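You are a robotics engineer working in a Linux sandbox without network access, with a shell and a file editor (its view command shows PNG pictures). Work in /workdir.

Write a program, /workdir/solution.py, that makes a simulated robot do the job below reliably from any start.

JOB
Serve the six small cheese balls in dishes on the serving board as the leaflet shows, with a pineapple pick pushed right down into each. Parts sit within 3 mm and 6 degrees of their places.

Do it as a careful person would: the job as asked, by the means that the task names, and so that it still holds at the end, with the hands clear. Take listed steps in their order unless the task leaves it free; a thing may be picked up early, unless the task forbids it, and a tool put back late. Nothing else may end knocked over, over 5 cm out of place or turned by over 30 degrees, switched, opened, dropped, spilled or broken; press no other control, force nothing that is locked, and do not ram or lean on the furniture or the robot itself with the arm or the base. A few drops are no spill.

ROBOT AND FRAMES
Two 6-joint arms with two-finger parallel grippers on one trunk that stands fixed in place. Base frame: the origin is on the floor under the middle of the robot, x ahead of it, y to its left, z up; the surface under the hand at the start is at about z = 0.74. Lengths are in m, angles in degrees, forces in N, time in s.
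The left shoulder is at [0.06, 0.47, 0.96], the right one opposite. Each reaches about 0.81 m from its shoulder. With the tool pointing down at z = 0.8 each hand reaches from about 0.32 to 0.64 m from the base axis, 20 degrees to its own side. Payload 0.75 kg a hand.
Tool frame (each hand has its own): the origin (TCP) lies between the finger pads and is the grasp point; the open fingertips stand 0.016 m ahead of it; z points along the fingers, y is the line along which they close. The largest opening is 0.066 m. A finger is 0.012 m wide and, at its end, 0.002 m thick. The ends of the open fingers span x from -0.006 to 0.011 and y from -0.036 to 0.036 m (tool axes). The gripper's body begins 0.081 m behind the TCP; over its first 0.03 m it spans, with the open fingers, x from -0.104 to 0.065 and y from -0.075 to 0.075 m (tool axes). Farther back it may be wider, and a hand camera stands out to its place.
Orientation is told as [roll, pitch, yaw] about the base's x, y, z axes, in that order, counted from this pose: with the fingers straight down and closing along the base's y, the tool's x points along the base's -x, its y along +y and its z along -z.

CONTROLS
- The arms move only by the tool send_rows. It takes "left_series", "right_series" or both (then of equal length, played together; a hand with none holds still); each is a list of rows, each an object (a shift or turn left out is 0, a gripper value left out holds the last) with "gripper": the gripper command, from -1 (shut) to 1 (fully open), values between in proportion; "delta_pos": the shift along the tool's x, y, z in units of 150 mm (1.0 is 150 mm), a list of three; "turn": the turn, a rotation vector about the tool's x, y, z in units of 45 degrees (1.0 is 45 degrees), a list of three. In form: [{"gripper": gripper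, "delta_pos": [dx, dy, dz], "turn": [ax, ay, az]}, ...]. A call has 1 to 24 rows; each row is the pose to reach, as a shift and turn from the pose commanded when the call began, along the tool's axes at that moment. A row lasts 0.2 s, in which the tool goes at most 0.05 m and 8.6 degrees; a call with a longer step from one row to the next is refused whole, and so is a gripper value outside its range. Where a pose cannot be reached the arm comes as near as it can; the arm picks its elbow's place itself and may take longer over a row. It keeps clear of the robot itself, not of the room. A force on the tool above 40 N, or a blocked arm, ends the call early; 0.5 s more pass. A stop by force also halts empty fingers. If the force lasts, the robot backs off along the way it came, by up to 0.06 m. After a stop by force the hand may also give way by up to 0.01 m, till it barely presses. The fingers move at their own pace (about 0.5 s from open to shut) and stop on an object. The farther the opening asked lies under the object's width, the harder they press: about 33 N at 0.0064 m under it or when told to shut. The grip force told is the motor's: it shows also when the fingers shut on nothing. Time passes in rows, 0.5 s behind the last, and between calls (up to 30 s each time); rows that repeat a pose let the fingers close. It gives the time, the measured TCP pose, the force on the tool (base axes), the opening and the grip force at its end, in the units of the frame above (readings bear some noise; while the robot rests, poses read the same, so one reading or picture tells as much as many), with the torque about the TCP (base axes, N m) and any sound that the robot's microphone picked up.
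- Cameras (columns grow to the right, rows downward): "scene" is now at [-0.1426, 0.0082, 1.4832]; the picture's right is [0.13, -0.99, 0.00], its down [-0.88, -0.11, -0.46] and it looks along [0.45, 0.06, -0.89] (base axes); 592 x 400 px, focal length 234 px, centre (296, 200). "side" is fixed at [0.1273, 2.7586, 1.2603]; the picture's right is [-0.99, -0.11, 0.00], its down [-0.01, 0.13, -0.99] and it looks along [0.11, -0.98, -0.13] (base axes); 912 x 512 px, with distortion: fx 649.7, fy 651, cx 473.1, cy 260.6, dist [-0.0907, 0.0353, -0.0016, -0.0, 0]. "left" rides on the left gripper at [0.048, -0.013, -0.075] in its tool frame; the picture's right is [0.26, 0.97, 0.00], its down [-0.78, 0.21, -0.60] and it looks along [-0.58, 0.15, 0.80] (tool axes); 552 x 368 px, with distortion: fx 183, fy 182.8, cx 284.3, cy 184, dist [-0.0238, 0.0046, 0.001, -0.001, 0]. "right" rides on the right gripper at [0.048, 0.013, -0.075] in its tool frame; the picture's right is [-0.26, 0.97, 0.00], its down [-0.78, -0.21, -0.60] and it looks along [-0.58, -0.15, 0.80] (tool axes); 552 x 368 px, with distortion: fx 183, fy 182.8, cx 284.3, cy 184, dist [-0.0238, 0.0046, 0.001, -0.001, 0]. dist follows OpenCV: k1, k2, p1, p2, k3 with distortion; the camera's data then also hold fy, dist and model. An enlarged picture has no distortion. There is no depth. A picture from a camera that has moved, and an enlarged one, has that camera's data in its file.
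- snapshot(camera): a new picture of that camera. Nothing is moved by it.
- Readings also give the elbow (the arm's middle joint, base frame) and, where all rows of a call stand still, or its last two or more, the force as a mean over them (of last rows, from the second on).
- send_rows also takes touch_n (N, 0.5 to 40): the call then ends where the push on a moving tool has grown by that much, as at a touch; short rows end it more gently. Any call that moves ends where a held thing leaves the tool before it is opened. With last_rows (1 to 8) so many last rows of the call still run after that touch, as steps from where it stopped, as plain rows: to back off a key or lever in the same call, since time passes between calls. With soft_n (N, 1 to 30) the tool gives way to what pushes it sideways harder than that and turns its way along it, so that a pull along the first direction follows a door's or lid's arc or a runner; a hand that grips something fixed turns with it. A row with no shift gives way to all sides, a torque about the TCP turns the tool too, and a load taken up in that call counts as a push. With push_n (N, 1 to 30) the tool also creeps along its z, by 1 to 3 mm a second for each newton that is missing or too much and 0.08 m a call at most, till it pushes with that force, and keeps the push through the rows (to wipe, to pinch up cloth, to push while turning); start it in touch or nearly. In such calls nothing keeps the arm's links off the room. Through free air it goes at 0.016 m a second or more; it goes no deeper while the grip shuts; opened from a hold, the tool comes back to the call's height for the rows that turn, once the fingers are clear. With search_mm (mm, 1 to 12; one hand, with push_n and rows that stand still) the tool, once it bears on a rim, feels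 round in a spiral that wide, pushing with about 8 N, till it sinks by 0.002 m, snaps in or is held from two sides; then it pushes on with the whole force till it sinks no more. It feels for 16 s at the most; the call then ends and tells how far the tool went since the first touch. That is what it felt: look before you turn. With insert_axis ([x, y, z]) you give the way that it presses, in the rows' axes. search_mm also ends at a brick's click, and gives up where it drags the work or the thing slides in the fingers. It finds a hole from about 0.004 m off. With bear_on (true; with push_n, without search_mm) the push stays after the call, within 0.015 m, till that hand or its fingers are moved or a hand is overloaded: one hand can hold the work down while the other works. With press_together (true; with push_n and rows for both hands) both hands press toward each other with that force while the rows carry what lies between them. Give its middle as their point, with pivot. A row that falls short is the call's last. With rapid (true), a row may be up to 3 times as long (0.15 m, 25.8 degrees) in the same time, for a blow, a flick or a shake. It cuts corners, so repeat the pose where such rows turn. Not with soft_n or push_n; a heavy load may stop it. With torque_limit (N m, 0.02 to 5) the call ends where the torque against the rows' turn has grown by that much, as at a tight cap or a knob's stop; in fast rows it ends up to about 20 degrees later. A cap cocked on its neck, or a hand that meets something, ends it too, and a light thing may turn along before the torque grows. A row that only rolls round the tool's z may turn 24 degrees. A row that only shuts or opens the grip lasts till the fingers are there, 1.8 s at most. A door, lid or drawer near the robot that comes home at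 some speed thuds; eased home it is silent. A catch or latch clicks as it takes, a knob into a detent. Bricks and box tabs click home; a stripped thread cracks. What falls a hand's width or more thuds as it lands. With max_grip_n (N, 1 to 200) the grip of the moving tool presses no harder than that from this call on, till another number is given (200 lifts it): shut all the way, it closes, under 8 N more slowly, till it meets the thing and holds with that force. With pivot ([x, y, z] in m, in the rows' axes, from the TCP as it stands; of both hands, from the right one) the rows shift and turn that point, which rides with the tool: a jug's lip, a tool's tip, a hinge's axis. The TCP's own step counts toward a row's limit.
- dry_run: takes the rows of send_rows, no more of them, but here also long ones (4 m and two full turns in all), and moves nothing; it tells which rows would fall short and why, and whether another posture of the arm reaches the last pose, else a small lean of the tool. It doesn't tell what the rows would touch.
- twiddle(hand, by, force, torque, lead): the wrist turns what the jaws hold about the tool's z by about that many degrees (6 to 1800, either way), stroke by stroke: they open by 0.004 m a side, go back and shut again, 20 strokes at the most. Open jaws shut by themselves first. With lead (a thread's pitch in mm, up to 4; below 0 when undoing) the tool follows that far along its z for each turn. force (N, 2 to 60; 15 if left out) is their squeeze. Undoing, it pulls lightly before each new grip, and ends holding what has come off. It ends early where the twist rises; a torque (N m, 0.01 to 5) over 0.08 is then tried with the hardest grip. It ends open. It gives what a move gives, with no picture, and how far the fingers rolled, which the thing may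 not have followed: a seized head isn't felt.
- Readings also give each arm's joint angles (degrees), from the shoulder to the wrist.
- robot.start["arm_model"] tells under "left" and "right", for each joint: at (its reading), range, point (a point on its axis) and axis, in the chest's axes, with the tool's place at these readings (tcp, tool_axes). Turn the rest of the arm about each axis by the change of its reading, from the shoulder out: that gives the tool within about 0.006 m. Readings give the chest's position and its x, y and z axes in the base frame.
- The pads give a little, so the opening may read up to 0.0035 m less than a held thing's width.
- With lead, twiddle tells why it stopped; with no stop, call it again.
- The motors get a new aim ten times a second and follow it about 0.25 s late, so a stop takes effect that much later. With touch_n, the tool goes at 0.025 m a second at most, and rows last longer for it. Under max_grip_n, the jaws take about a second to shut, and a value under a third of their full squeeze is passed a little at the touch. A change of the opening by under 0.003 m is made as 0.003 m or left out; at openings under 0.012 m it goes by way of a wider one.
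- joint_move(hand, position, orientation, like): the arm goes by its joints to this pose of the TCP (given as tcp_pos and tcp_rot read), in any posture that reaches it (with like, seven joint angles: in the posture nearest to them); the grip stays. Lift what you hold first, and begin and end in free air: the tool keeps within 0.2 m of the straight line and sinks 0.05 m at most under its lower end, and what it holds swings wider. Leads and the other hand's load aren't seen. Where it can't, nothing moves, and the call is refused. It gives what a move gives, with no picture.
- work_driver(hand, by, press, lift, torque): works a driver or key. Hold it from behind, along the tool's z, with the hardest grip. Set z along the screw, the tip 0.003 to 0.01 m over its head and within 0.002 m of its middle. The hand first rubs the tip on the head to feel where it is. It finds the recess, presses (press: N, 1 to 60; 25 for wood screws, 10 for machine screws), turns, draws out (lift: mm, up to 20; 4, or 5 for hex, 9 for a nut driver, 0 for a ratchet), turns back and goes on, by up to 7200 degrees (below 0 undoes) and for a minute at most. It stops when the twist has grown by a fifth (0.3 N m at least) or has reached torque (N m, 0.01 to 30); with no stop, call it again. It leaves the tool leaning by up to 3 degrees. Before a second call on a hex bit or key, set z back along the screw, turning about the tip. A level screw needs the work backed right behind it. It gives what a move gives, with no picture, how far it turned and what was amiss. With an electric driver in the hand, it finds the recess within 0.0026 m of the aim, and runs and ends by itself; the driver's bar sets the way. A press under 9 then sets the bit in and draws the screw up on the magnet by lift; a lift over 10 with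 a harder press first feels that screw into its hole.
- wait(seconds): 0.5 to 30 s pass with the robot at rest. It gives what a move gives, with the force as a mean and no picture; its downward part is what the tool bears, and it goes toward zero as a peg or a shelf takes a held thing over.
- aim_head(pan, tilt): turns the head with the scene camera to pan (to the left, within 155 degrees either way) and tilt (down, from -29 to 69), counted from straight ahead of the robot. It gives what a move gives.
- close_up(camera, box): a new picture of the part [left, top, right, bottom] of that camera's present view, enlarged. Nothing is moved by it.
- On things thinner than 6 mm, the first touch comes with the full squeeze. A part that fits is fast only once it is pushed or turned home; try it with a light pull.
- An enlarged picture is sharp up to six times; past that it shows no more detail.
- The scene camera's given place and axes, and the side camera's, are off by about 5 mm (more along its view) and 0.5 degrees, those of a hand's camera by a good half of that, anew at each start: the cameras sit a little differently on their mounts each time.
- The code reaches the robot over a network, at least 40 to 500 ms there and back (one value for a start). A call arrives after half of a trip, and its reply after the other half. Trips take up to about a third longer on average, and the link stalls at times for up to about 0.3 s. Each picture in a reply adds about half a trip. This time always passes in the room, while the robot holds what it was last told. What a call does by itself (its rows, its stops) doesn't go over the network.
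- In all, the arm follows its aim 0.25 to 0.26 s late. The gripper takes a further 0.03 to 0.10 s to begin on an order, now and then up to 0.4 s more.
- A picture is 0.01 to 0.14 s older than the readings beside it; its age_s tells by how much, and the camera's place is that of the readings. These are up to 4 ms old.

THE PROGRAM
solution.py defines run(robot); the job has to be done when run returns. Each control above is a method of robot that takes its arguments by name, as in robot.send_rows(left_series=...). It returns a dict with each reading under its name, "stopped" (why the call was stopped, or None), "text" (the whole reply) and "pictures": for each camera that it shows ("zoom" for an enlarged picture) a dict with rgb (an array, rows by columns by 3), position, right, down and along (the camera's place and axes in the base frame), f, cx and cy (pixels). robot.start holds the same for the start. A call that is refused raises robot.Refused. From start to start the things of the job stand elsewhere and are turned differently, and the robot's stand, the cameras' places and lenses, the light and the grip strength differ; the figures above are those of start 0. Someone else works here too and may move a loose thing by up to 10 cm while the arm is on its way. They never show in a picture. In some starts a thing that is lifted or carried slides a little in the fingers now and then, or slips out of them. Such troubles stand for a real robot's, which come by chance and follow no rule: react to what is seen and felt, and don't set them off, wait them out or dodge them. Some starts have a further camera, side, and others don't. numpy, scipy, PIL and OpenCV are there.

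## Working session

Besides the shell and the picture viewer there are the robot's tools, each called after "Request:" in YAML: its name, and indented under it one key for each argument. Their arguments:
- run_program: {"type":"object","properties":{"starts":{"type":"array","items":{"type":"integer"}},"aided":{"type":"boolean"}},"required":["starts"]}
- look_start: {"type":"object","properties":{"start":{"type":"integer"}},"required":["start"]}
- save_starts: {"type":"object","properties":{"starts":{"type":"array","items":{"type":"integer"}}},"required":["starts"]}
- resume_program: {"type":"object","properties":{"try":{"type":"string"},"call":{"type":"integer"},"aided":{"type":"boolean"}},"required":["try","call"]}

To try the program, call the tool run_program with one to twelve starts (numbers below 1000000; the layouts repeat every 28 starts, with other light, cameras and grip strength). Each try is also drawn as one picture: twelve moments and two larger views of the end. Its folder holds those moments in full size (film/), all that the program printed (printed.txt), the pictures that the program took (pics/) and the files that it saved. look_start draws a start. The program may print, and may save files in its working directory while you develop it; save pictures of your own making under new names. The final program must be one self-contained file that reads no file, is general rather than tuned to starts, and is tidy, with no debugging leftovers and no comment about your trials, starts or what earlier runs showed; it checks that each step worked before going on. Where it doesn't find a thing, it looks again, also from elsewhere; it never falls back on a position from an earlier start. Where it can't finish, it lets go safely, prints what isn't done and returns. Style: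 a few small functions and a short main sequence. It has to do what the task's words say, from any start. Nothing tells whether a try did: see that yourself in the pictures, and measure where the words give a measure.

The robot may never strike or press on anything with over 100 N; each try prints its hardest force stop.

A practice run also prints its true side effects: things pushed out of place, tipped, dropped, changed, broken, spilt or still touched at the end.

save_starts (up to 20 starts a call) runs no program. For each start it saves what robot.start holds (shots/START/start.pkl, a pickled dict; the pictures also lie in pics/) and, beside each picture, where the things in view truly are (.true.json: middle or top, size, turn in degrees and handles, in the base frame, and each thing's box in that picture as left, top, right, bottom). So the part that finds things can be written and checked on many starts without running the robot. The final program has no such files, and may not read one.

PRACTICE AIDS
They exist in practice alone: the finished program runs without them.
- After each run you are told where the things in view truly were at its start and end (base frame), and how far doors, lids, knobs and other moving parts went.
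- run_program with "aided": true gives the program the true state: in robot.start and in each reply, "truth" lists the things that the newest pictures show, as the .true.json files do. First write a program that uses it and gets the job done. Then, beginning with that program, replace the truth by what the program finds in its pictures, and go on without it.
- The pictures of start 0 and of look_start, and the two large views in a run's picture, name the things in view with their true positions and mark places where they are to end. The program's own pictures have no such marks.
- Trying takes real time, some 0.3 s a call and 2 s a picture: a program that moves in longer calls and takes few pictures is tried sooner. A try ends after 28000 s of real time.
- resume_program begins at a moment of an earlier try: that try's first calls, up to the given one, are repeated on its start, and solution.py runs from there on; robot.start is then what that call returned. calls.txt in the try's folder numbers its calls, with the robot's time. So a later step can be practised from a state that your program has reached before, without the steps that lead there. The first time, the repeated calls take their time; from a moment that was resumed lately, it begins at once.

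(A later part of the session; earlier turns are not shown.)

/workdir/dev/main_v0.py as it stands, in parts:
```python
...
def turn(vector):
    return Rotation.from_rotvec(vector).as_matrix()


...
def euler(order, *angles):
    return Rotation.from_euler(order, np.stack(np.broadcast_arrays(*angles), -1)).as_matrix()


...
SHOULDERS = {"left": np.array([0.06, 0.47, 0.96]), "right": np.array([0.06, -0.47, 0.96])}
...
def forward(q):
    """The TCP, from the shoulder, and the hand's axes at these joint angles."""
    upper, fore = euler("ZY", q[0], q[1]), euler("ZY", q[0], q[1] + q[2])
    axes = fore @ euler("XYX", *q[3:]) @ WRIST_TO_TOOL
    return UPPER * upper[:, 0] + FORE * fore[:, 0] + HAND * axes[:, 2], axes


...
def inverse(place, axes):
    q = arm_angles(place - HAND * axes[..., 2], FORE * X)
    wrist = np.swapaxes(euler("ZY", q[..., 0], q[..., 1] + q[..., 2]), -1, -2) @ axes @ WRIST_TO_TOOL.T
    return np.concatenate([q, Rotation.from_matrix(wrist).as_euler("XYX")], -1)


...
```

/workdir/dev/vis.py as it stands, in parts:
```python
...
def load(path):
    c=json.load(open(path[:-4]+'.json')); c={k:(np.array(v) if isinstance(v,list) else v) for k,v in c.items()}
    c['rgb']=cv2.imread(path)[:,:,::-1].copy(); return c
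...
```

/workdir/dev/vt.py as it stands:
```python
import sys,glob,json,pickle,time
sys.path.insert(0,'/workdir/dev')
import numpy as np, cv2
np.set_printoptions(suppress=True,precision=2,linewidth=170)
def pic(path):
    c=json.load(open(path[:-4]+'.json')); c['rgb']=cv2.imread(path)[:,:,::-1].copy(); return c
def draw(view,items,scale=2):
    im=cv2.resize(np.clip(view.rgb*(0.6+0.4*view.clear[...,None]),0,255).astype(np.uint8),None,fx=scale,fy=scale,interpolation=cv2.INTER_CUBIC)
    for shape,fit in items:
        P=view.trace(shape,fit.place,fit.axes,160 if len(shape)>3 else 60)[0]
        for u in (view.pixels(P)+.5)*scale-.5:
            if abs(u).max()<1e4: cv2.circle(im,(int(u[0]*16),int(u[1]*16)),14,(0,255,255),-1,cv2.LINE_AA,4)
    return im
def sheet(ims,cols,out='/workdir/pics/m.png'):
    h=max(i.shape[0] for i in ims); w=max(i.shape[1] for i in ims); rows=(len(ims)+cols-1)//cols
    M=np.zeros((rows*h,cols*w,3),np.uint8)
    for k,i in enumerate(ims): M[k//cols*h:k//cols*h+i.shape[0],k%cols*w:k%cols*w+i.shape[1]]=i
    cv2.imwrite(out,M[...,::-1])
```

View /workdir/pics/m.png

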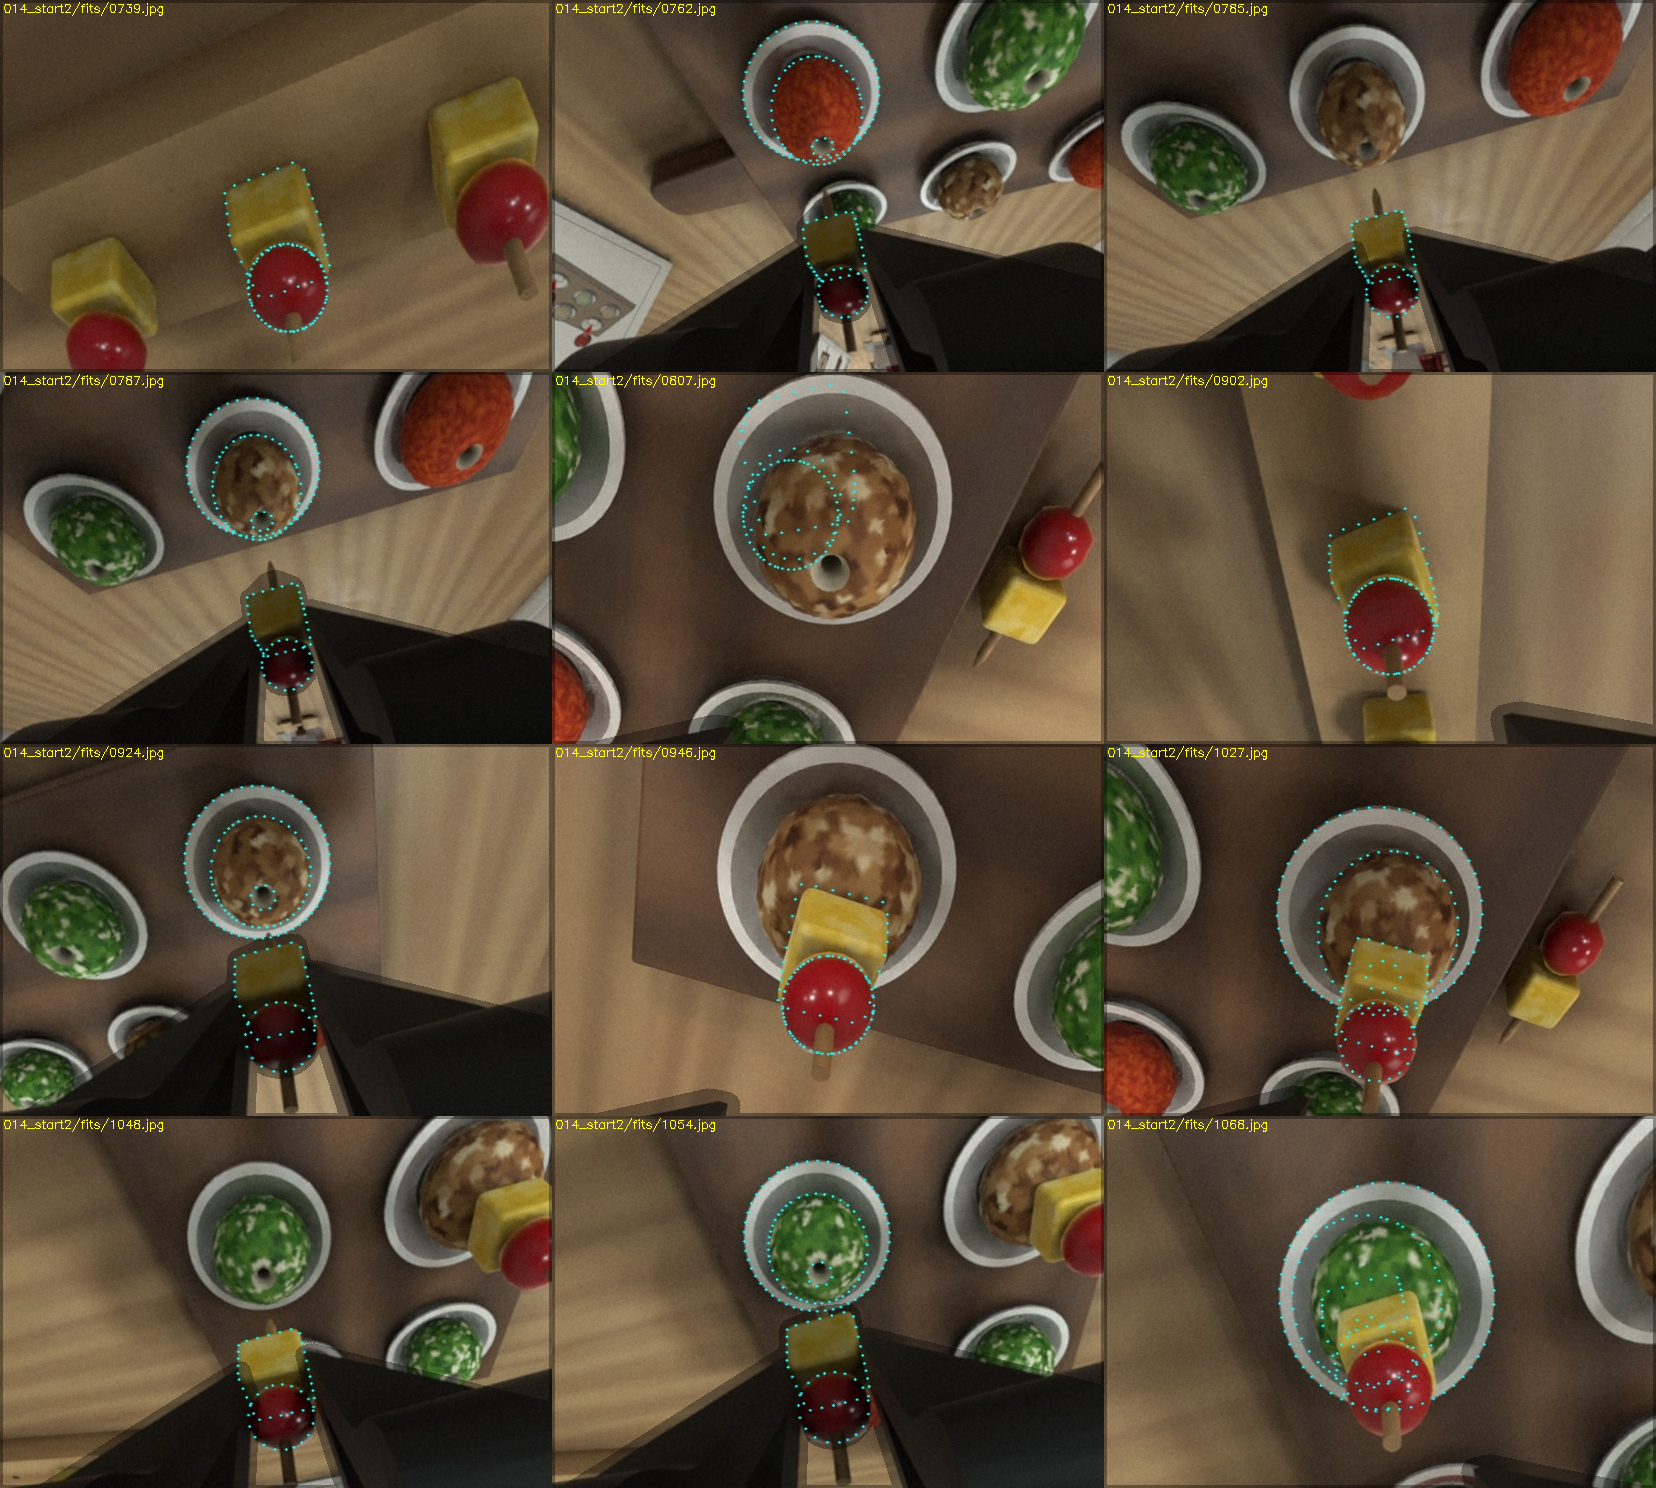

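```bash
cd /workdir; grep -n "TEXT\|STOPPED" runs/014_start2/out.txt | cut -c1-120; sed -n 470,600p runs/014_start2/out.txt | cut -c1-150 | grep -v " board q\| rim q"
```

```text
330:   STOPPED 675 time: 1192.1 | left_tcp_pos: [0.2992, 0.4702, 1.0463] | left_tcp_rot: [0.1, 0.8, 0.0] | left_wrist_fo
402:   STOPPED 857 time: 1591.5 | left_tcp_pos: [0.2993, 0.47, 1.0461] | left_tcp_rot: [0.0, 1.1, 0.2] | left_wrist_forc
465:   TEXT 1065 heard: snap
482:   STOPPED 1122 time: 2189.4 | left_tcp_pos: [0.42, 0.0406, 0.8832] | left_tcp_rot: [-4.4, -25.2, -87.8] | left_wris
541:   TEXT 1403 heard: snap
   1068 cherry+ q-0.14 d[-0.1  0.5 -8.2] turn[-2.5  0.2 -2.3] | true [419.  110.  798.5] err [ -2.3 -77.9  -6.4] tilt 0 yaw -90.0
pick: a part does not show on its seat
   1069 grip 31.5 -> 31.5 at [422.   36.2 852.9] q [ 58. -15.   9. -10.  87.  58.]
[1074 2062s 2332s] find_board (array([419.5,  73.8, 758. ]), np.float64(-0.1), 0.82)
[1107 2155s 2423s] survey pick(419,35,799,0) pick(549,-153,768,-6) pick(530,-241,768,-16) pick(560,-109,768,-10)
[1107 2155s 2423s] choose left pick [419.4  35.8 799. ] lean 25 seat 5 goal 5
   1113 grip 30.0 -> 29.5 at [419.4  34.8 856.3] q [-43. -42.  63. -25.  55.  59.]
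   1114 cherry q0.84 d[-4.6  1.4  4.2] turn[0. 0. 0.] | true [419.  110.  798.5] err [ -4.2 -72.8   4.7] tilt 0 yaw -90.0
   1114 cherry+ q0.58 d[ 0.3 -1.3 -0.8] turn[-2.4 -0.4  0.3] | true [419.  110.  798.5] err [ -4.  -74.1   3.9] tilt 0 yaw -90.0
   1115 go x1 miss [-0.6 -0.7 -0.3]
   1119 go x4 miss [ 1.5  0.8 -2. ]
   1120 grip 1.0 -> 17.7 at [416.3  35.1 796.8] q [-43. -37.  67. -29.  46.  63.]
   STOPPED 1122 time: 2189.4 | left_tcp_pos: [0.42, 0.0406, 0.8832] | left_tcp_rot: [-4.4, -25.2, -87.8] | left_wrist_force: [1.4, -1.6, 0.0] | left_m
pick: stopped in row 9 (left hand): the held thing left the tool; the commanded pose is now the measured one
   1123 grip 7.0 -> 6.0 at [414.5  37.6 864.8] q [-43. -43.  63. -25.  57.  57.]
[1128 2201s 2469s] find_board (array([419.5,  73.8, 758. ]), np.float64(-0.1), 0.82)
[1156 2288s 2560s] survey pick(419,35,799,0) pick(549,-153,768,-6) pick(530,-241,768,-16) pick(560,-109,768,-10)
[1156 2288s 2560s] choose left pick [419.4  35.8 799. ] lean 25 seat 4 goal 4
   1162 grip 30.0 -> 30.0 at [417.9  35.5 853. ] q [-43. -42.  64. -26.  54.  60.]
   1163 cherry q0.85 d[-1.  -0.4  3.9] turn[0. 0. 0.] | true [419.  110.  798.5] err [ -0.6 -74.5   4.4] tilt 0 yaw -90.0
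   1163 cherry+ q0.44 d[ 0.2 -0.8 -0.5] turn[-1.2 -0.4  4.9] | true [419.  110.  798.5] err [ -0.4 -75.3   3.8] tilt 0 yaw -90.0
   1170 go x7 miss [ 0.4  1.3 -0.6]
   1174 go x4 miss [-0.8  0.4 -1.3]
   1175 grip 1.0 -> 17.5 at [418.4  32.1 798.1] q [-44. -37.  67. -26.  45.  57.]
   1185 go x6 miss [ 1.1 -0.7  1.1]
   1186 cherry+ q0.48 d[-0.1 -3.5 -2.2] turn[-3.8 -0.4 -0. ] | true [419.  110.  798.5] err [ 78.9 -79.1  39.9] tilt 0 yaw -90.0
   1189 cherry+ q0.42 d[ 0.1 -0.  -0. ] turn[-0.3 -0.3  0. ] | true [419.  110.  798.5] err [ 76.5 -74.6  39.7] tilt 0 yaw -90.0
   1189 coat+ q0.44 d[-0.8 -1.2  0. ] turn[0. 0. 0.] | true [497.  32. 773.] err [-1.3  2.8  1.2] tilt 0 yaw -25.0
   1196 go x7 miss [ 3.5 -1.4  6.8]
pick: the hand does not get there
[1201 2372s 2695s] find_board (array([419.7,  73.6, 758. ]), np.float64(-0.2), 0.82)
   1216 go x4 miss [-0.4  0.4 -1.4]
[1233 2465s 2865s] survey pick(549,-153,768,-14) pick(530,-241,768,-16) pick(560,-109,768,-10)
[1233 2465s 2865s] choose left pick [-1.7  0.  -1.4] lean 25 seat 5 goal 5
   1243 cherry+ q0.41 d[-0.3  0.2  4.5] turn[-0.2 -3.2 -0. ] | true [419.  110.  798.5] err [78.4  2.8 44. ] tilt 0 yaw -90.0
   1245 cherry+ q0.41 d[-0.6 -0.1  0.7] turn[ 0.1 -1.1  0. ] | true [419.  110.  798.5] err [78.9  2.8 42.5] tilt 0 yaw -90.0
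   1245 coat+ q0.40 d[-4.8  3.7  0. ] turn[0. 0. 0.] | true [497. 108. 773.] err [-4.7  9.4  1.7] tilt 0 yaw 28.0
   1252 go x7 miss [ 4.5 -4.  10.3]
pick: the hand does not get there
[1257 2513s 2969s] find_board (array([420. ,  73.6, 758. ]), np.float64(-0.2), 0.84)
   1272 go x4 miss [-0.7  0.7 -4.7]
   1276 go x4 miss [ 0.2 -0.2 -2.8]
[1293 2611s 3139s] survey pick(549,-153,768,-6) pick(530,-241,768,-15) pick(560,-109,768,-10)
[1293 2611s 3139s] choose left pick [-2.9  0.1 -6.5] lean 25 seat 2 goal 2
   1299 go x4 miss [-1.   1.8 -3.5]
   1305 cherry+ q0.35 d[ 0.  -2.5  0.8] turn[-12.2   0.1  -0. ] | true [419.  110.  798.5] err [ -0.4 -77.6  41.7] tilt 0 yaw -90.0
   1308 cherry+ q0.48 d[-0.2  4.   2.2] turn[ 6.1 -0.2 -0.1] | true [419.  110.  798.5] err [ -1.4 -70.9  42.4] tilt 0 yaw -90.0
   1310 cherry+ q0.38 d[-0.   0.1  0.1] turn[-0.3  0.   0. ] | true [419.  110.  798.5] err [  0.7 -73.9  40.6] tilt 0 yaw -90.0
   1310 coat+ q0.19 d[-5.2  3.4  0. ] turn[0. 0. 0.] | true [421.  35. 812.] err [ -7.9   3.4 -37.8] tilt 6 yaw -43.0
pick: a part does not show on its seat
[1315 2655s 3212s] find_board (array([420. ,  73.6, 758. ]), np.float64(-0.2), 0.84)
[1344 2742s 3367s] survey pick(549,-153,768,-6) pick(530,-241,768,-16) pick(560,-109,768,-10)
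[1344 2742s 3367s] choose left pick [-1.6 -0.1 -8.8] lean 25 seat 2 goal 2
   1356 go x5 miss [-0.2 -1.8  0.2]
   1357 cherry+ q0.42 d[ 1.   0.2 -0.8] turn[-0.2  3.2  0. ] | true [419.  110.  798.5] err [  2.8 -75.1  40.7] tilt 0 yaw -90.0
   1360 cherry+ q0.38 d[-0.5 -0.1  0.5] turn[ 0.2 -2.8  0.1] | true [419.  110.  798.5] err [  1.8 -73.3  42.9] tilt 0 yaw -90.0
   1364 cherry+ q0.37 d[ 0.5  0.1 -0.7] turn[-0.1  1.8 -0. ] | true [419.  110.  798.5] err [  2.6 -74.3  41.2] tilt 0 yaw -90.0
   1364 coat+ q0.25 d[-3.4  4.8 -0. ] turn[0. 0. 0.] | true [419.  30. 813.] err [ -3.3  10.8 -38.5] tilt 6 yaw 46.0
pick: a part does not show on its seat
[1369 2790s 3447s] find_board (array([420. ,  73.6, 758. ]), np.float64(-0.2), 0.84)
[1397 2877s 3603s] survey pick(549,-153,768,-13) pick(530,-241,768,-16) pick(559,-109,768,-10)
[1397 2877s 3603s] choose left pick [-2.3  0.1 -7.4] lean 25 seat 3 goal 3
   TEXT 1403 heard: snap
   1408 go x6 miss [ 0.5 -0.1 -0.7]
   1409 cherry+ q0.36 d[-0.1  0.4  0.8] turn[-1.5 -0.   0. ] | true [433.   71.  770.5] err [-13.6  40.2  68.7] tilt 88 yaw -71.0
   1413 cherry+ q0.38 d[-0.   0.3  0.4] turn[-0.1  0.   0. ] | true [433.   71.  770.5] err [-15.5  41.   68.4] tilt 88 yaw -71.0
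   1413 coat+ q0.18 d[ 3.5 -2.2  0. ] turn[0. 0. 0.] | true [423. 100. 775.] err [-0.   8.1 -0.8] tilt 88 yaw -160.0
pick: a part does not show on its seat
[1418 2920s 3678s] find_board (array([419.7,  73.6, 758. ]), np.float64(-0.2), 0.81)
[1446 3008s 3849s] survey pick(549,-153,768,-6) pick(530,-241,768,-16) pick(559,-109,768,-12)
[1446 3008s 3849s] choose left pick [-2.  -0.  -8.8] lean 25 seat 5 goal 5
   1455 cherry+ q0.37 d[ 0.8  0.1 -0.7] turn[0.  2.3 0. ] | true [433.   71.  770.5] err [64.6 42.9 67.7] tilt 88 yaw -71.0
   1457 cherry+ q0.36 d[ 0.3  0.  -0.5] turn[-0.1 -0.5  0. ] | true [433.   71.  770.5] err [67.  41.6 68.4] tilt 88 yaw -71.0
   1457 coat+ q0.27 d[-0.6  4.4 -0. ] turn[0. 0. 0.] | true [502. 105. 773.] err [-4.1 12.1  1.7] tilt 0 yaw 28.0
pick: a part does not show on its seat
[1462 3043s 3915s] find_board (array([419.9,  73.6, 758. ]), np.float64(-0.3), 0.83)
[1490 3131s 4084s] survey pick(549,-153,768,-6) pick(530,-241,768,-16) pick(559,-109,768,-10)
[1490 3131s 4084s] choose left pick [-2.5  0.1 -7.4] lean 25 seat 3 goal 3
   1497 cherry+ q0.22 d[ 2.5 -0.5 -2.5] turn[ 0.5 -1.2 -0. ] | true [433.   71.  770.5] err [-9.1 42.5 67.4] tilt 88 yaw -71.0
pick: the part does not show between the fingers
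[1502 3160s 4138s] find_board (array([419.9,  73.6, 758. ]), np.float64(-0.3), 0.82)
[1530 3248s 4310s] survey pick(549,-153,768,-6) pick(530,-241,768,-16) pick(560,-109,768,-10)
[1530 3248s 4310s] choose left pick [-2.5  0.1 -7.4] lean 25 seat 3 goal 3
   1537 cherry+ q0.26 d[ 2.7 -0.6 -2.6] turn[ 0.6 -2.2  0. ] | true [433.   71.  770.5] err [-11.3  40.9  67.2] tilt 88 yaw -71.0
   1542 go x5 miss [ 1.2 -0.4 -0.6]
   1543 cherry+ q0.36 d[-1.6  0.6  2.6] turn[-0.6  2.1 -0. ] | true [433.   71.  770.5] err [-13.7  41.5  71. ] tilt 88 yaw -71.0
   1543 coat+ q0.28 d[ 3.7 -3.9  0. ] turn[0. 0. 0.] | true [423. 100. 775.] err [ 1.   7.7 -1. ] tilt 88 yaw -160.0
pick: a part does not show on its seat
[1548 3285s 4379s] find_board (array([419.9,  73.7, 758. ]), np.float64(-0.2), 0.81)
[1577 3374s 4557s] survey pick(549,-153,768,-6) pick(530,-241,768,-16) pick(560,-109,768,-10)
[1577 3374s 4557s] choose left pick [-2.7 -0.  -6.8] lean 25 seat 2 goal 2
   1584 cherry+ q0.35 d[-0.   0.8  0.7] turn[-1.3  0.1 -0. ] | true [433.   71.  770.5] err [-13.5 -35.6  70.3] tilt 88 yaw -71.0
   1586 cherry+ q0.42 d[-0.1  0.5  0.7] turn[-0.8 -0.   0. ] | true [433.   71.  770.5] err [-14.  -36.5  69.6] tilt 88 yaw -71.0
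   1586 coat+ q0.16 d[ 5.   3.1 -0. ] turn[0. 0. 0.] | true [421.  33. 813.] err [  2.4   5.  -38.7] tilt 5 yaw -44.0
pick: a part does not show on its seat
[1591 3407s 4625s] find_board (array([419.9,  73.7, 758. ]), np.float64(-0.2), 0.81)
[1619 3492s 4778s] survey pick(549,-153,768,-6) pick(530,-241,768,-15) pick(560,-109,768,-10)
[1619 3492s 4778s] choose left pick [-1.9 -0.1 -8.5] lean 25 seat 0 goal 0
   1626 cherry+ q0.37 d[-0.   0.2  0.2] turn[0.1 0.  0. ] | true [433.   71.  770.5] err [-92.8 -35.7  70.1] tilt 88 yaw -71.0
   1628 cherry+ q0.40 d[-0.1  0.1  0.1] turn[-0.5  0.   0. ] | true [433.   71.  770.5] err [-92.  -37.   69.2] tilt 88 yaw -71.0
   1628 coat+ q0.29 d[-4.5  4.3 -0. ] turn[0. 0. 0.] | true [343.  35. 773.] err [-6.6  4.5  1.2] tilt 0 yaw -131.0
pick: a part does not show on its seat
[1633 3525s 4837s] find_board (array([419.8,  73.5, 758. ]), np.float64(-0.3), 0.82)
[1661 3610s 4994s] survey pick(549,-153,768,-5) pick(530,-241,768,-15) pick(560,-109,768,-10)
[1661 3610s 4994s] choose left pick [-1.7 -0.2 -8.9] lean 25 seat 1 goal 1
   1672 go x5 miss [ 0.9 -0.5  0.5]
   1673 cherry+ q0.38 d[ 0.8  0.2 -0.6] turn[-0.1  3.   0. ] | true [433.   71.  770.5] err [-89.3  41.2  68.9] tilt 88 yaw -71.0
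   1678 go x5 miss [-0.4  0.2 -1.2]
   1679 cherry+ q0.17 d[-1.3  0.   1.8] turn[ 0. -1.  0.] | true [433.   71.  770.5] err [-92.5  41.7  70. ] tilt 88 yaw -71.0
pick: the part does not show between the fingers
[1684 3654s 5075s] find_board (array([419.8,  73.6, 758. ]), np.float64(-0.3), 0.82)
```

```bash
cd /workdir; sed -n 728,738p runs/014_start2/calls.txt | cut -c1-150; ls runs/014_start2/pics | head -20; python3 - <<'E'
import pickle
log=pickle.load(open('/workdir/runs/014_start2/log.pkl','rb'))
print({k:v for k,v in log[1064][2].items() if k not in('truth','text')}); 
for i in list(range(1054,1067))+list(range(924,937))+list(range(1016,1026)):
    n,k,r=log[i]
    if n=='send_rows':
        s='left' if 'left_series' in k else 'right'
        print(i+1,s,len(k[s+'_series']),r[s+'_tcp_pos'],r[s+'_tcp_rot'],r[s+'_wrist_force'],r.get(s+'_mean force'),r.get('heard'),r[s+'_grip_force'])
print(log[1402][2]['text'])
E
```

```text
728 1300.1 s close_up
729 1303.0 s send_rows
730 1308.5 s send_rows
731 1312.4 s send_rows
732 1313.3 s joint_move
733 1313.5 s close_up
734 1317.7 s close_up
735 1319.5 s close_up
736 1326.7 s send_rows
737 1328.8 s send_rows
738 1330.2 s send_rows
000_left.json
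000_left.png
000_right.json
000_right.png
000_scene.json
000_scene.png
000_side.json
000_side.png
005_zoom.json
005_zoom.png
006_zoom.json
006_zoom.png
011_zoom.json
011_zoom.png
012_zoom.json
012_zoom.png
015_zoom.json
015_zoom.png
020_zoom.json
020_zoom.png
{'stopped': None, 'time': 2044.7, 'left_tcp_pos': [0.2987, 0.4699, 1.0465], 'left_tcp_rot': [0.1, 0.7, 0.1], 'left_wrist_force': [-1.2, 0.9, -0.6], 'left_mean force': [-0.62, -0.06, -0.35], 'left_ft_torque': [0.02, -0.09, 0.02], 'left_grip_width': 0.0245, 'left_grip_force': 0.0, 'left_joint angles': [0.0, -22.3, 0.0, 114.9, -0.1, 88.1, 0.0], 'left_elbow': [0.001, 0.4699, 1.2598], 'right_tcp_pos': [0.4166, 0.0405, 0.8184], 'right_tcp_rot': [1.7, -12.3, -0.4], 'right_wrist_force': [13.1, 21.1, -1.0], 'right_mean force': [14.46, 23.47, -1.21], 'right_ft_torque': [-0.21, 0.22, -0.03], 'right_grip_width': 0.0175, 'right_grip_force': 6.5, 'right_joint angles': [58.1, 64.0, 0.0, 30.7, -9.7, 77.5, 59.8], 'right_elbow': [0.2161, -0.2188, 1.0381], "right joints allow a turn about the tool's z of": [110.0, -230.0], 'chest position': [0.0001, 0.0001, 0.96], 'chest axes': [[1.0, 0.0, 0.0], [0.0, 1.0, 0.0], [0.0, 0.0, 1.0]], 'head pan, tilt': [0.0, 50.1], 'heard': 'snap'}
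1055 right 6 [0.4143, 0.0378, 0.8222] [1.1, -11.8, -0.5] [15.3, 24.5, -2.4] [14.95, 23.97, -2.7] None 6.6
1056 right 5 [0.4159, 0.0401, 0.8365] [1.9, -12.4, -0.9] [0.9, 1.2, -5.1] [-0.16, -0.95, -5.77] None 7.2
1057 right 4 [0.4155, 0.0399, 0.8353] [1.9, -12.4, -0.9] [-9.2, -13.8, -2.2] [-8.08, -13.25, -2.2] None 6.5
1058 right 4 [0.4149, 0.0389, 0.8288] [1.6, -12.2, -0.7] [7.7, 10.9, -1.7] [7.9, 13.39, -1.82] None 6.6
1059 right 4 [0.416, 0.0403, 0.8386] [2.1, -12.5, -0.9] [-13.4, -20.3, 1.1] [-12.36, -19.86, -0.41] None 6.3
1060 right 4 [0.4162, 0.0408, 0.838] [2.1, -12.5, -0.9] [-13.6, -22.8, 0.0] [-5.99, -9.7, 1.07] None 6.5
1061 right 4 [0.4154, 0.0397, 0.8349] [1.7, -12.2, -0.9] [-3.3, -4.3, 3.5] [-3.92, -6.63, 2.26] None 6.6
1062 right 6 [0.4148, 0.0387, 0.8198] [1.4, -12.0, -0.6] [2.3, 2.6, 0.5] [2.86, 5.07, 0.99] None 7.2
1063 right 4 [0.4161, 0.0409, 0.8197] [1.6, -12.1, -0.6] [-14.4, -22.3, 1.9] [-13.07, -20.85, 1.35] None 6.5
1064 right 4 [0.4162, 0.0412, 0.8233] [1.6, -12.1, -0.7] [-1.4, -1.7, 2.1] [-1.16, -1.64, 2.14] None 6.7
1065 right 5 [0.4166, 0.0405, 0.8184] [1.7, -12.3, -0.4] [13.1, 21.1, -1.0] [14.46, 23.47, -1.21] snap 6.5
1066 right 1 [0.4165, 0.0409, 0.823] [1.8, -12.3, -0.7] [-5.7, -9.1, -1.7] [0.07, 0.36, -0.66] None 0.0
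1067 right 8 [0.4177, 0.0418, 0.8708] [2.2, -12.5, -0.7] [3.4, 5.5, 2.8] [-6.12, -9.74, 0.92] None 0.0
925 right 6 [0.3368, 0.0391, 0.8367] [0.5, -16.0, 89.0] [0.4, 1.2, 4.3] [1.05, 2.32, 3.9] None 7.1
926 right 4 [0.338, 0.0389, 0.836] [0.6, -15.8, 89.0] [-9.4, -15.3, 0.5] [-9.74, -14.83, 0.96] None 6.8
927 right 4 [0.3384, 0.0404, 0.8363] [0.6, -15.9, 88.9] [-8.7, -15.3, 0.6] [-9.01, -14.82, 0.67] None 6.6
928 right 4 [0.3391, 0.0415, 0.8396] [0.6, -15.9, 89.0] [0.9, -0.6, -6.1] [-0.41, 0.03, -7.27] None 7.1
929 right 4 [0.3379, 0.0402, 0.838] [0.7, -15.8, 89.1] [7.9, 12.9, -4.1] [10.38, 17.64, -3.87] None 7.3
930 right 4 [0.3394, 0.0393, 0.8359] [0.8, -15.7, 89.2] [-8.1, -11.8, 1.7] [-8.4, -13.0, 1.29] None 6.7
931 right 4 [0.3379, 0.0406, 0.8353] [0.8, -15.7, 89.1] [-8.0, -13.7, 0.0] [-8.66, -14.1, 0.33] None 6.9
932 right 6 [0.3387, 0.0407, 0.8263] [0.4, -16.0, 89.2] [-0.4, 2.5, 3.9] [1.55, 2.56, 3.95] None 6.4
933 right 6 [0.3419, 0.0447, 0.822] [-0.1, -16.7, 89.2] [2.2, 2.9, 4.0] [1.73, 2.58, 3.7] None 6.7
934 right 5 [0.3404, 0.0426, 0.8219] [-0.2, -16.9, 89.2] [7.9, 13.1, -3.7] [9.35, 15.38, -3.26] None 6.9
935 right 5 [0.3411, 0.0432, 0.8214] [0.0, -16.8, 89.1] [-8.6, -13.0, 3.2] [-8.61, -13.34, 3.96] None 7.0
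936 right 1 [0.3411, 0.0423, 0.8188] [0.2, -16.3, 88.9] [-9.3, -15.3, 2.0] [-9.02, -13.89, 1.91] None 0.0
937 right 8 [0.3405, 0.0434, 0.8633] [0.3, -16.8, 89.0] [1.9, 1.7, -7.2] [1.04, 2.05, -7.08] None 0.1
1017 left 6 [0.4172, 0.1186, 0.8312] [-0.8, -20.8, 1.5] [1.0, -2.2, 4.8] [1.4, -2.19, 4.61] None 6.9
1018 left 4 [0.4181, 0.1179, 0.8305] [-0.8, -20.9, 1.5] [-2.8, 2.3, 3.4] [-3.34, 3.46, 2.65] None 6.4
1019 left 4 [0.4195, 0.1179, 0.8324] [-0.8, -21.0, 1.4] [-3.0, 2.7, -5.0] [-2.4, 2.03, -5.46] None 6.5
1020 left 4 [0.419, 0.1178, 0.8314] [-0.8, -21.0, 1.6] [4.6, -4.2, -0.1] [4.15, -5.11, 0.58] None 6.7
1021 left 6 [0.4186, 0.1196, 0.8201] [-0.2, -20.9, 1.5] [-0.5, -0.4, 3.8] [-0.03, 0.57, 4.31] None 7.2
1022 left 6 [0.419, 0.1179, 0.8149] [0.1, -20.8, 1.3] [-5.8, 8.3, 7.1] [-6.44, 8.51, 7.06] None 6.7
1023 left 4 [0.4189, 0.1175, 0.8147] [0.2, -21.0, 1.2] [-4.3, 7.2, 6.4] [-2.06, 3.54, 6.54] None 6.7
1024 left 4 [0.4185, 0.1176, 0.8146] [0.3, -20.9, 1.1] [-2.1, 3.8, 6.9] [-2.53, 3.08, 6.94] None 6.5
1025 left 1 [0.4191, 0.1177, 0.8148] [0.2, -21.0, 1.3] [1.6, -1.7, 1.8] [1.44, -1.93, 1.27] None 0.0
1026 left 8 [0.4181, 0.1177, 0.8565] [0.4, -20.7, 0.8] [0.6, -2.5, -7.3] [0.54, -0.74, -7.82] None 0.0
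time: 2895.6
left_tcp_pos: [0.4237, 0.1116, 0.8492]
left_tcp_rot: [-2.9, -26.7, -88.7]
left_wrist_force: [0.8, -0.9, 3.0]
left_mean force: [2.21, -1.17, 3.86]
left_ft_torque: [0.06, 0.33, -0.11]
left_grip_width: 0.0177
left_grip_force: 6.1
left_joint angles: [35.9, 30.8, 0.0, 91.3, 31.5, 48.0, -72.9]
left_elbow: [0.2259, 0.3502, 1.1869]
right_tcp_pos: [0.299, -0.4699, 1.0483]
right_tcp_rot: [0.1, 0.5, -0.2]
right_wrist_force: [-0.6, -0.3, 3.0]
right_mean force: [-0.9, -0.13, 2.29]
right_ft_torque: [0.09, 0.14, -0.02]
right_grip_width: 0.0315
right_grip_force: 0.0
right_joint angles: [-0.1, -22.4, 0.0, 114.6, 0.1, 88.3, 0.1]
right_elbow: [0.001, -0.4699, 1.26]
left joints allow a turn about the tool's z of: [100.0, -240.0]
chest position: [0.0001, 0.0001, 0.96]
chest axes: [[1.0, 0.0, 0.0], [0.0, 1.0, 0.0], [0.0, 0.0, 1.0]]
head pan, tilt: [0.0, 50.1]
heard: snap
```

```bash
cd /workdir/dev; cat > moves.py <<'E'
from vt import *
import main_v0 as M
def moves(run):
    """per send_rows call: side, joint aims per row, q before, q after"""
    log=pickle.load(open(f'/workdir/runs/{run}/log.pkl','rb')); aim={}; q={}; out=[]
    for i,(n,k,r) in enumerate(log):
        if n=='joint_move': s=k['hand']; aim[s]=(np.array(k['position'])-M.SHOULDERS[s],M.DOWN)
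        elif n=='send_rows': s='left' if 'left_series' in k else 'right'
        else: continue
        q1=M.inverse(np.array(r[s+'_tcp_pos'])-M.SHOULDERS[s],M.euler('xyz',*np.radians(r[s+'_tcp_rot']))@M.DOWN)
        if n=='send_rows':
            p,a=aim[s]; A=[(p+a@np.array(w['delta_pos'])*0.15,a@M.turn(np.array(w['turn'])*np.pi/4)) for w in k[s+'_series']]
            out.append(dict(i=i+1,side=s,prev=M.inverse(*aim[s]),aims=np.array([M.inverse(*x) for x in A]),q0=q[s],q1=q1,force=r[s+'_wrist_force'],width=r[s+'_grip_width'],stopped=r['stopped'],gf=r[s+'_grip_force']))
            aim[s]=A[-1]
            if r['stopped']: aim[s]=M.forward(q1-np.r_[M.SAG,0,0,0])
        q[s]=q1
    return out
if __name__=='__main__':
    D=np.degrees
    for m in moves(sys.argv[1]):
        if int(sys.argv[2])<=m['i']<=int(sys.argv[3]):
            print(m['i'],m['side'][0],len(m['aims']),D(m['q1'][:3]).round(),'moved',D(m['q1']-m['q0'])[:3],'lag',D(m['q1']-m['aims'][-1]))
E
python3 moves.py 014_start2 303 360; python3 moves.py 014_start2 670 690;  python3 moves.py 014_start2 1040 1067
```

```text
304 r 5 [ 31. -58. 113.] moved [0.13 4.5  0.97] lag [-0.17  0.22  0.   -0.2   0.04  0.13]
305 r 7 [ 31. -53. 113.] moved [0.17 4.96 0.17] lag [-0.06  0.07  0.8  -0.44  0.01  0.48]
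306 r 4 [ 31. -53. 113.] moved [ 0.02  0.22 -0.15] lag [ 0.16  0.21  0.83 -0.09 -0.01 -0.25]
307 r 4 [ 31. -54. 113.] moved [-0.03 -0.83 -0.07] lag [ 0.35  1.23  0.85  0.28 -0.22 -0.24]
308 r 4 [ 30. -53. 113.] moved [-0.21  0.79  0.03] lag [ 0.35 -0.06  1.03  0.33 -0.34  0.04]
309 r 1 [ 30. -53. 112.] moved [-0.09  0.14 -0.25] lag [ 0.26  0.08  0.78  0.02  0.06 -0.06]
310 r 6 [ 30. -57. 112.] moved [-0.27 -4.48 -0.02] lag [-0.36  1.32  0.84  0.32 -0.05 -0.61]
311 r 8 [ 30. -64. 111.] moved [ 0.   -6.45 -1.22] lag [-0.24  1.57  0.47 -0.14 -0.01  0.11]
312 r 23 [ 58. -22.  35.] moved [ 28.33  41.43 -76.08] lag [-0.03  0.11  1.47 -0.07 -0.01  0.15]
313 r 4 [ 58. -22.  34.] moved [-0.52 -0.11 -0.8 ] lag [0.03 1.65 0.97 0.01 0.22 0.11]
314 r 4 [ 58. -21.  33.] moved [ 0.27  0.79 -1.11] lag [-0.28  0.55  0.74  0.27  0.05 -0.64]
315 r 4 [ 58. -22.  31.] moved [ 0.27 -0.02 -1.77] lag [-0.01  1.91 -0.46 -0.32  0.95  0.29]
316 r 4 [ 58. -22.  34.] moved [-0.1  -0.03  2.22] lag [ 0.25  2.18  0.42 -0.21  0.38  0.26]
317 r 4 [ 58. -22.  35.] moved [-0.15 -0.54  1.08] lag [ 0.21  2.31  0.69 -0.27 -0.28  0.05]
318 r 4 [ 58. -22.  34.] moved [ 0.15 -0.07 -0.92] lag [-0.01  2.22  0.72 -0.23  0.3   0.4 ]
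320 r 5 [ 58. -20.  33.] moved [-0.15  1.75 -0.22] lag [ 0.18  0.65  0.35  0.01  0.42 -0.05]
322 r 7 [ 58. -17.  33.] moved [-0.04  3.1  -0.29] lag [ 0.15  0.63  0.63  0.03  0.63 -0.02]
323 r 4 [ 58. -17.  33.] moved [-0.02  0.09 -0.14] lag [-0.11  0.41  1.23 -0.05 -0.21  0.18]
324 r 5 [ 58. -17.  34.] moved [0.02 0.38 0.48] lag [-0.12  0.7   0.36 -0.03  0.26  0.04]
325 r 4 [ 58. -17.  33.] moved [-0.03  0.02 -0.4 ] lag [-0.01  2.33  0.62 -0.12  0.11  0.01]
326 r 4 [ 58. -17.  34.] moved [ 0.03 -0.04  0.45] lag [-0.13  2.55 -0.02 -0.03  0.17  0.03]
327 r 1 [ 58. -17.  34.] moved [ 0.01 -0.16  0.12] lag [-0.12  2.39  0.1  -0.12  0.01  0.19]
328 r 8 [ 58. -21.  32.] moved [-0.06 -3.52 -1.6 ] lag [-0.03  2.54  0.5   0.14  0.41 -0.17]
330 r 4 [ 58. -21.  31.] moved [ 0.02 -0.15 -0.7 ] lag [-0.05  2.62  0.8   0.08 -0.11  0.03]
331 r 24 [ 17. -68. 112.] moved [-41.49 -47.71  80.37] lag [ 0.45  1.4  -0.32 -0.35  0.19  0.58]
332 r 6 [ 12. -70. 115.] moved [-4.58 -1.76  3.17] lag [ 0.3   1.41 -0.06 -0.07  0.04 -0.05]
333 r 4 [ 12. -69. 115.] moved [-0.05  1.04  0.5 ] lag [ 0.34  0.43  0.14  0.15 -0.38 -0.16]
334 r 4 [ 12. -68. 116.] moved [0.01 1.24 0.71] lag [ 0.16  0.36 -0.01 -0.02  0.01 -0.19]
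335 r 1 [ 12. -68. 116.] moved [-0.03  0.01  0.18] lag [ 0.13  0.37  0.16 -0.07 -0.26 -0.15]
337 r 5 [ 12. -63. 117.] moved [-0.18  4.68  0.89] lag [ 0.07  0.25 -0.06 -0.08 -0.18  0.21]
338 r 4 [ 12. -63. 117.] moved [ 0.04  0.44 -0.57] lag [ 0.26  0.24  0.57 -0.47 -0.28  0.65]
339 r 7 [ 12. -57. 117.] moved [-0.02  5.39  0.03] lag [-0.19  0.37 -0.33 -0.09  0.39  0.19]
340 r 4 [ 12. -57. 117.] moved [-0.07 -0.    0.04] lag [ 0.22  1.23 -0.34 -0.53  0.04  0.5 ]
341 r 1 [ 12. -57. 117.] moved [-0.09 -0.    0.16] lag [ 0.12  1.23 -0.18 -0.06  0.01 -0.15]
342 r 6 [ 12. -62. 117.] moved [-0.12 -4.77 -0.13] lag [-0.25  1.65  0.49  0.01 -0.06 -0.25]
343 r 8 [ 11. -69. 116.] moved [-0.16 -7.26 -0.9 ] lag [-0.36  1.41  0.89  0.19 -0.16 -0.21]
344 r 24 [ 65. -38.  62.] moved [ 53.6   31.47 -54.09] lag [-0.12  0.1   1.33  0.18 -0.13 -0.15]
345 r 2 [ 65. -38.  62.] moved [-0.    0.03 -0.09] lag [-0.12  0.14  1.24  0.2  -0.08 -0.17]
346 r 4 [ 65. -37.  60.] moved [-0.22  0.55 -1.26] lag [ 0.24  0.41  1.01 -0.05 -0.3   0.12]
348 r 4 [ 65. -36.  62.] moved [-0.11  1.05  1.6 ] lag [ 0.11  0.47  0.18  0.42  0.05 -0.51]
349 r 4 [ 65. -36.  62.] moved [0.11 0.   0.22] lag [-0.3   2.22 -0.25  0.29  0.4  -0.36]
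350 r 4 [ 65. -36.  61.] moved [ 0.21 -0.06 -1.34] lag [-0.13  2.06  0.23  0.15  0.31 -0.11]
351 r 4 [ 65. -36.  62.] moved [-0.14 -0.07  1.37] lag [ 0.14  2.3  -0.3   0.26 -0.02 -0.06]
352 r 4 [ 65. -36.  62.] moved [-0.    0.01 -0.09] lag [-0.01  2.45  0.13  0.29  0.22 -0.05]
353 r 4 [ 65. -36.  61.] moved [ 0.   -0.07 -0.74] lag [0.18 2.34 0.31 0.06 0.52 0.07]
354 r 4 [ 65. -36.  62.] moved [0.07 0.01 0.94] lag [-0.14  1.5   0.2   0.19  0.01  0.16]
356 r 7 [ 65. -33.  62.] moved [-0.27  3.24 -0.31] lag [ 0.01  0.44  0.92  0.47  0.08 -0.58]
357 r 4 [ 65. -33.  62.] moved [ 0.08  0.07 -0.05] lag [-0.21  0.35  1.17  0.05 -0.52  0.21]
358 r 5 [ 65. -33.  62.] moved [0.01 0.53 0.1 ] lag [-0.05  0.47  0.    0.15  0.26 -0.1 ]
359 r 1 [ 65. -33.  62.] moved [0.   0.05 0.01] lag [-0.04  0.51  0.01 -0.01  0.29  0.13]
360 r 8 [ 65. -37.  61.] moved [-0.02 -4.27 -1.08] lag [-0.09  2.36  1.09 -0.18 -0.64  0.4 ]
670 r 4 [ 65. -20.  36.] moved [-0.    0.75 -1.64] lag [ 0.27  0.54  0.16  0.01  0.68 -0.06]
671 r 4 [ 65. -20.  37.] moved [-0.   -0.05  0.12] lag [ 0.26  0.31  0.71  0.03  0.07 -0.11]
672 r 4 [ 65. -20.  36.] moved [-0.    0.08 -0.13] lag [ 0.26  0.48  0.36  0.03  0.34 -0.1 ]
673 r 1 [ 65. -20.  36.] moved [ 0.07 -0.08  0.1 ] lag [ 0.33  0.4   0.46  0.12  0.22 -0.09]
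674 r 6 [ 65. -22.  36.] moved [ 0.   -1.84 -0.32] lag [-0.07  2.67  0.7   0.05 -0.44 -0.24]
675 r 6 [ 64. -24.  34.] moved [-0.47 -2.37 -2.09] lag [ 0.18  2.92 -0.38 -0.25  0.57  0.07]
676 r 1 [ 64. -24.  34.] moved [-0.02  0.01 -0.02] lag [-0.02  1.26  0.43  0.2   0.   -0.03]
677 r 9 [ 64. -27.  29.] moved [-0.02 -2.62 -4.7 ] lag [-0.09  2.12  1.9   0.03 -1.12 -0.22]
678 r 24 [ 37. -84.  94.] moved [-27.54 -57.8   64.6 ] lag [ 0.22  1.92 -0.21 -0.01 -0.41  0.08]
679 r 16 [  -0. -103.  101.] moved [-36.79 -19.12   6.69] lag [ 0.5   0.72  0.85 -0.22 -0.19  0.25]
684 r 24 [ 59. -57.  77.] moved [ 58.88  43.99 -25.79] lag [-0.06  0.27  0.85  0.29  0.38 -0.12]
685 r 17 [ 67. -27.  42.] moved [  8.53  30.08 -35.63] lag [-0.21  0.53  0.83  0.21  0.35 -0.03]
686 r 4 [ 67. -27.  40.] moved [ 0.19  0.62 -1.6 ] lag [-0.02  0.77  0.36 -0.18  0.31  0.28]
687 r 1 [ 67. -27.  40.] moved [-0.01  0.01 -0.03] lag [-0.03  0.78  0.34 -0.08 -0.07  0.29]
689 r 5 [ 67. -26.  43.] moved [-0.57  1.01  3.02] lag [ 0.24  0.49  0.25 -0.23  0.2   0.23]
690 r 4 [ 67. -25.  43.] moved [ 0.18  0.3  -0.36] lag [-0.13  0.55  0.78  0.02  0.16  0.04]
1040 r 4 [  9. -46.  89.] moved [ 0.13 -0.02 -0.02] lag [-0.21  1.34  0.38  0.02  0.06  0.02]
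1041 r 1 [  9. -46.  89.] moved [ 0.09 -0.07  0.06] lag [-0.12  1.28  0.44 -0.01 -0.12 -0.24]
1042 r 7 [  9. -49.  88.] moved [ 0.16 -3.37 -0.82] lag [-0.05  2.03  0.58 -0.02  0.04  0.22]
1043 r 11 [  9. -57.  84.] moved [ 0.01 -7.43 -3.97] lag [-0.11  2.    0.45 -0.21  0.18  0.2 ]
1044 r 24 [ 60. -24.  24.] moved [ 51.13  33.05 -59.89] lag [ 0.02  1.04 -0.2   0.33  0.51 -0.34]
1045 r 3 [ 60. -23.  24.] moved [ 0.08  0.28 -0.5 ] lag [-0.09  1.   -0.12  0.27  0.6  -0.41]
1047 r 6 [ 60. -23.  29.] moved [-0.47  0.63  5.9 ] lag [ 0.11  0.63 -0.34  0.28  0.46 -0.41]
1049 r 5 [ 58. -18.  20.] moved [-1.99  4.3  -9.56] lag [ 0.04  0.61  0.88 -0.19 -0.14  0.42]
1050 r 4 [ 58. -18.  19.] moved [ 0.25  0.39 -0.78] lag [-0.1   0.75  0.74 -0.   -0.13  0.06]
1051 r 4 [ 58. -18.  19.] moved [-0.01 -0.31 -0.33] lag [ 0.14  1.76  0.44 -0.02  0.11  0.02]
1052 r 4 [ 58. -18.  21.] moved [ 0.01 -0.1   2.53] lag [ 0.17  2.29  0.63  0.01 -0.25 -0.19]
1053 r 4 [ 58. -16.  15.] moved [-0.09  1.95 -6.  ] lag [ 0.12  1.14 -0.35  0.04  0.62 -0.19]
1055 r 6 [ 58. -16.  20.] moved [0.01 0.92 4.89] lag [-0.02  1.7   1.17  0.18 -0.6  -0.2 ]
1056 r 5 [ 58. -16.  19.] moved [ 0.03 -0.72 -1.21] lag [-0.11  2.3   0.47  0.11  0.23 -0.12]
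1057 r 4 [ 58. -16.  20.] moved [ 0.02 -0.18  0.59] lag [ 0.04  0.62  2.02  0.05 -0.79  0.08]
1058 r 4 [ 58. -16.  20.] moved [-0.01  0.2   0.82] lag [ 0.15  0.52  3.13  0.06 -1.61  0.11]
1059 r 4 [ 58. -17.  19.] moved [-0.01 -0.38 -1.07] lag [ 0.16 -0.9   3.89 -0.01 -1.96  0.47]
1060 r 4 [ 58. -16.  19.] moved [ 0.01  0.32 -0.52] lag [ 0.05  0.36  1.18  0.05 -0.14  0.11]
1061 r 4 [ 58. -16.  19.] moved [-0.    0.28 -0.02] lag [0.04 0.61 0.38 0.1  0.17 0.14]
1062 r 6 [ 58. -16.  21.] moved [-0.02  0.51  1.84] lag [ 0.    0.87  0.95  0.23 -0.2  -0.1 ]
1063 r 4 [ 58. -15.  19.] moved [-0.    1.   -1.95] lag [ 0.03  0.06  1.58  0.08 -0.31  0.14]
1064 r 4 [ 58. -14.  18.] moved [ 0.01  0.08 -0.84] lag [ 0.05  1.34 -0.95  0.09  1.15  0.02]
1065 r 5 [ 58. -15.  20.] moved [-0.04 -0.49  1.94] lag [ 0.01  1.55  1.07 -0.03 -0.58 -0.17]
1066 r 1 [ 58. -15.  19.] moved [ 0.02 -0.11 -0.67] lag [0.03 1.44 0.41 0.01 0.15 0.01]
1067 r 8 [ 58. -15.   9.] moved [-0.07  0.31 -9.72] lag [-0.04  1.01 -0.28  0.13  0.39  0.1 ]
```

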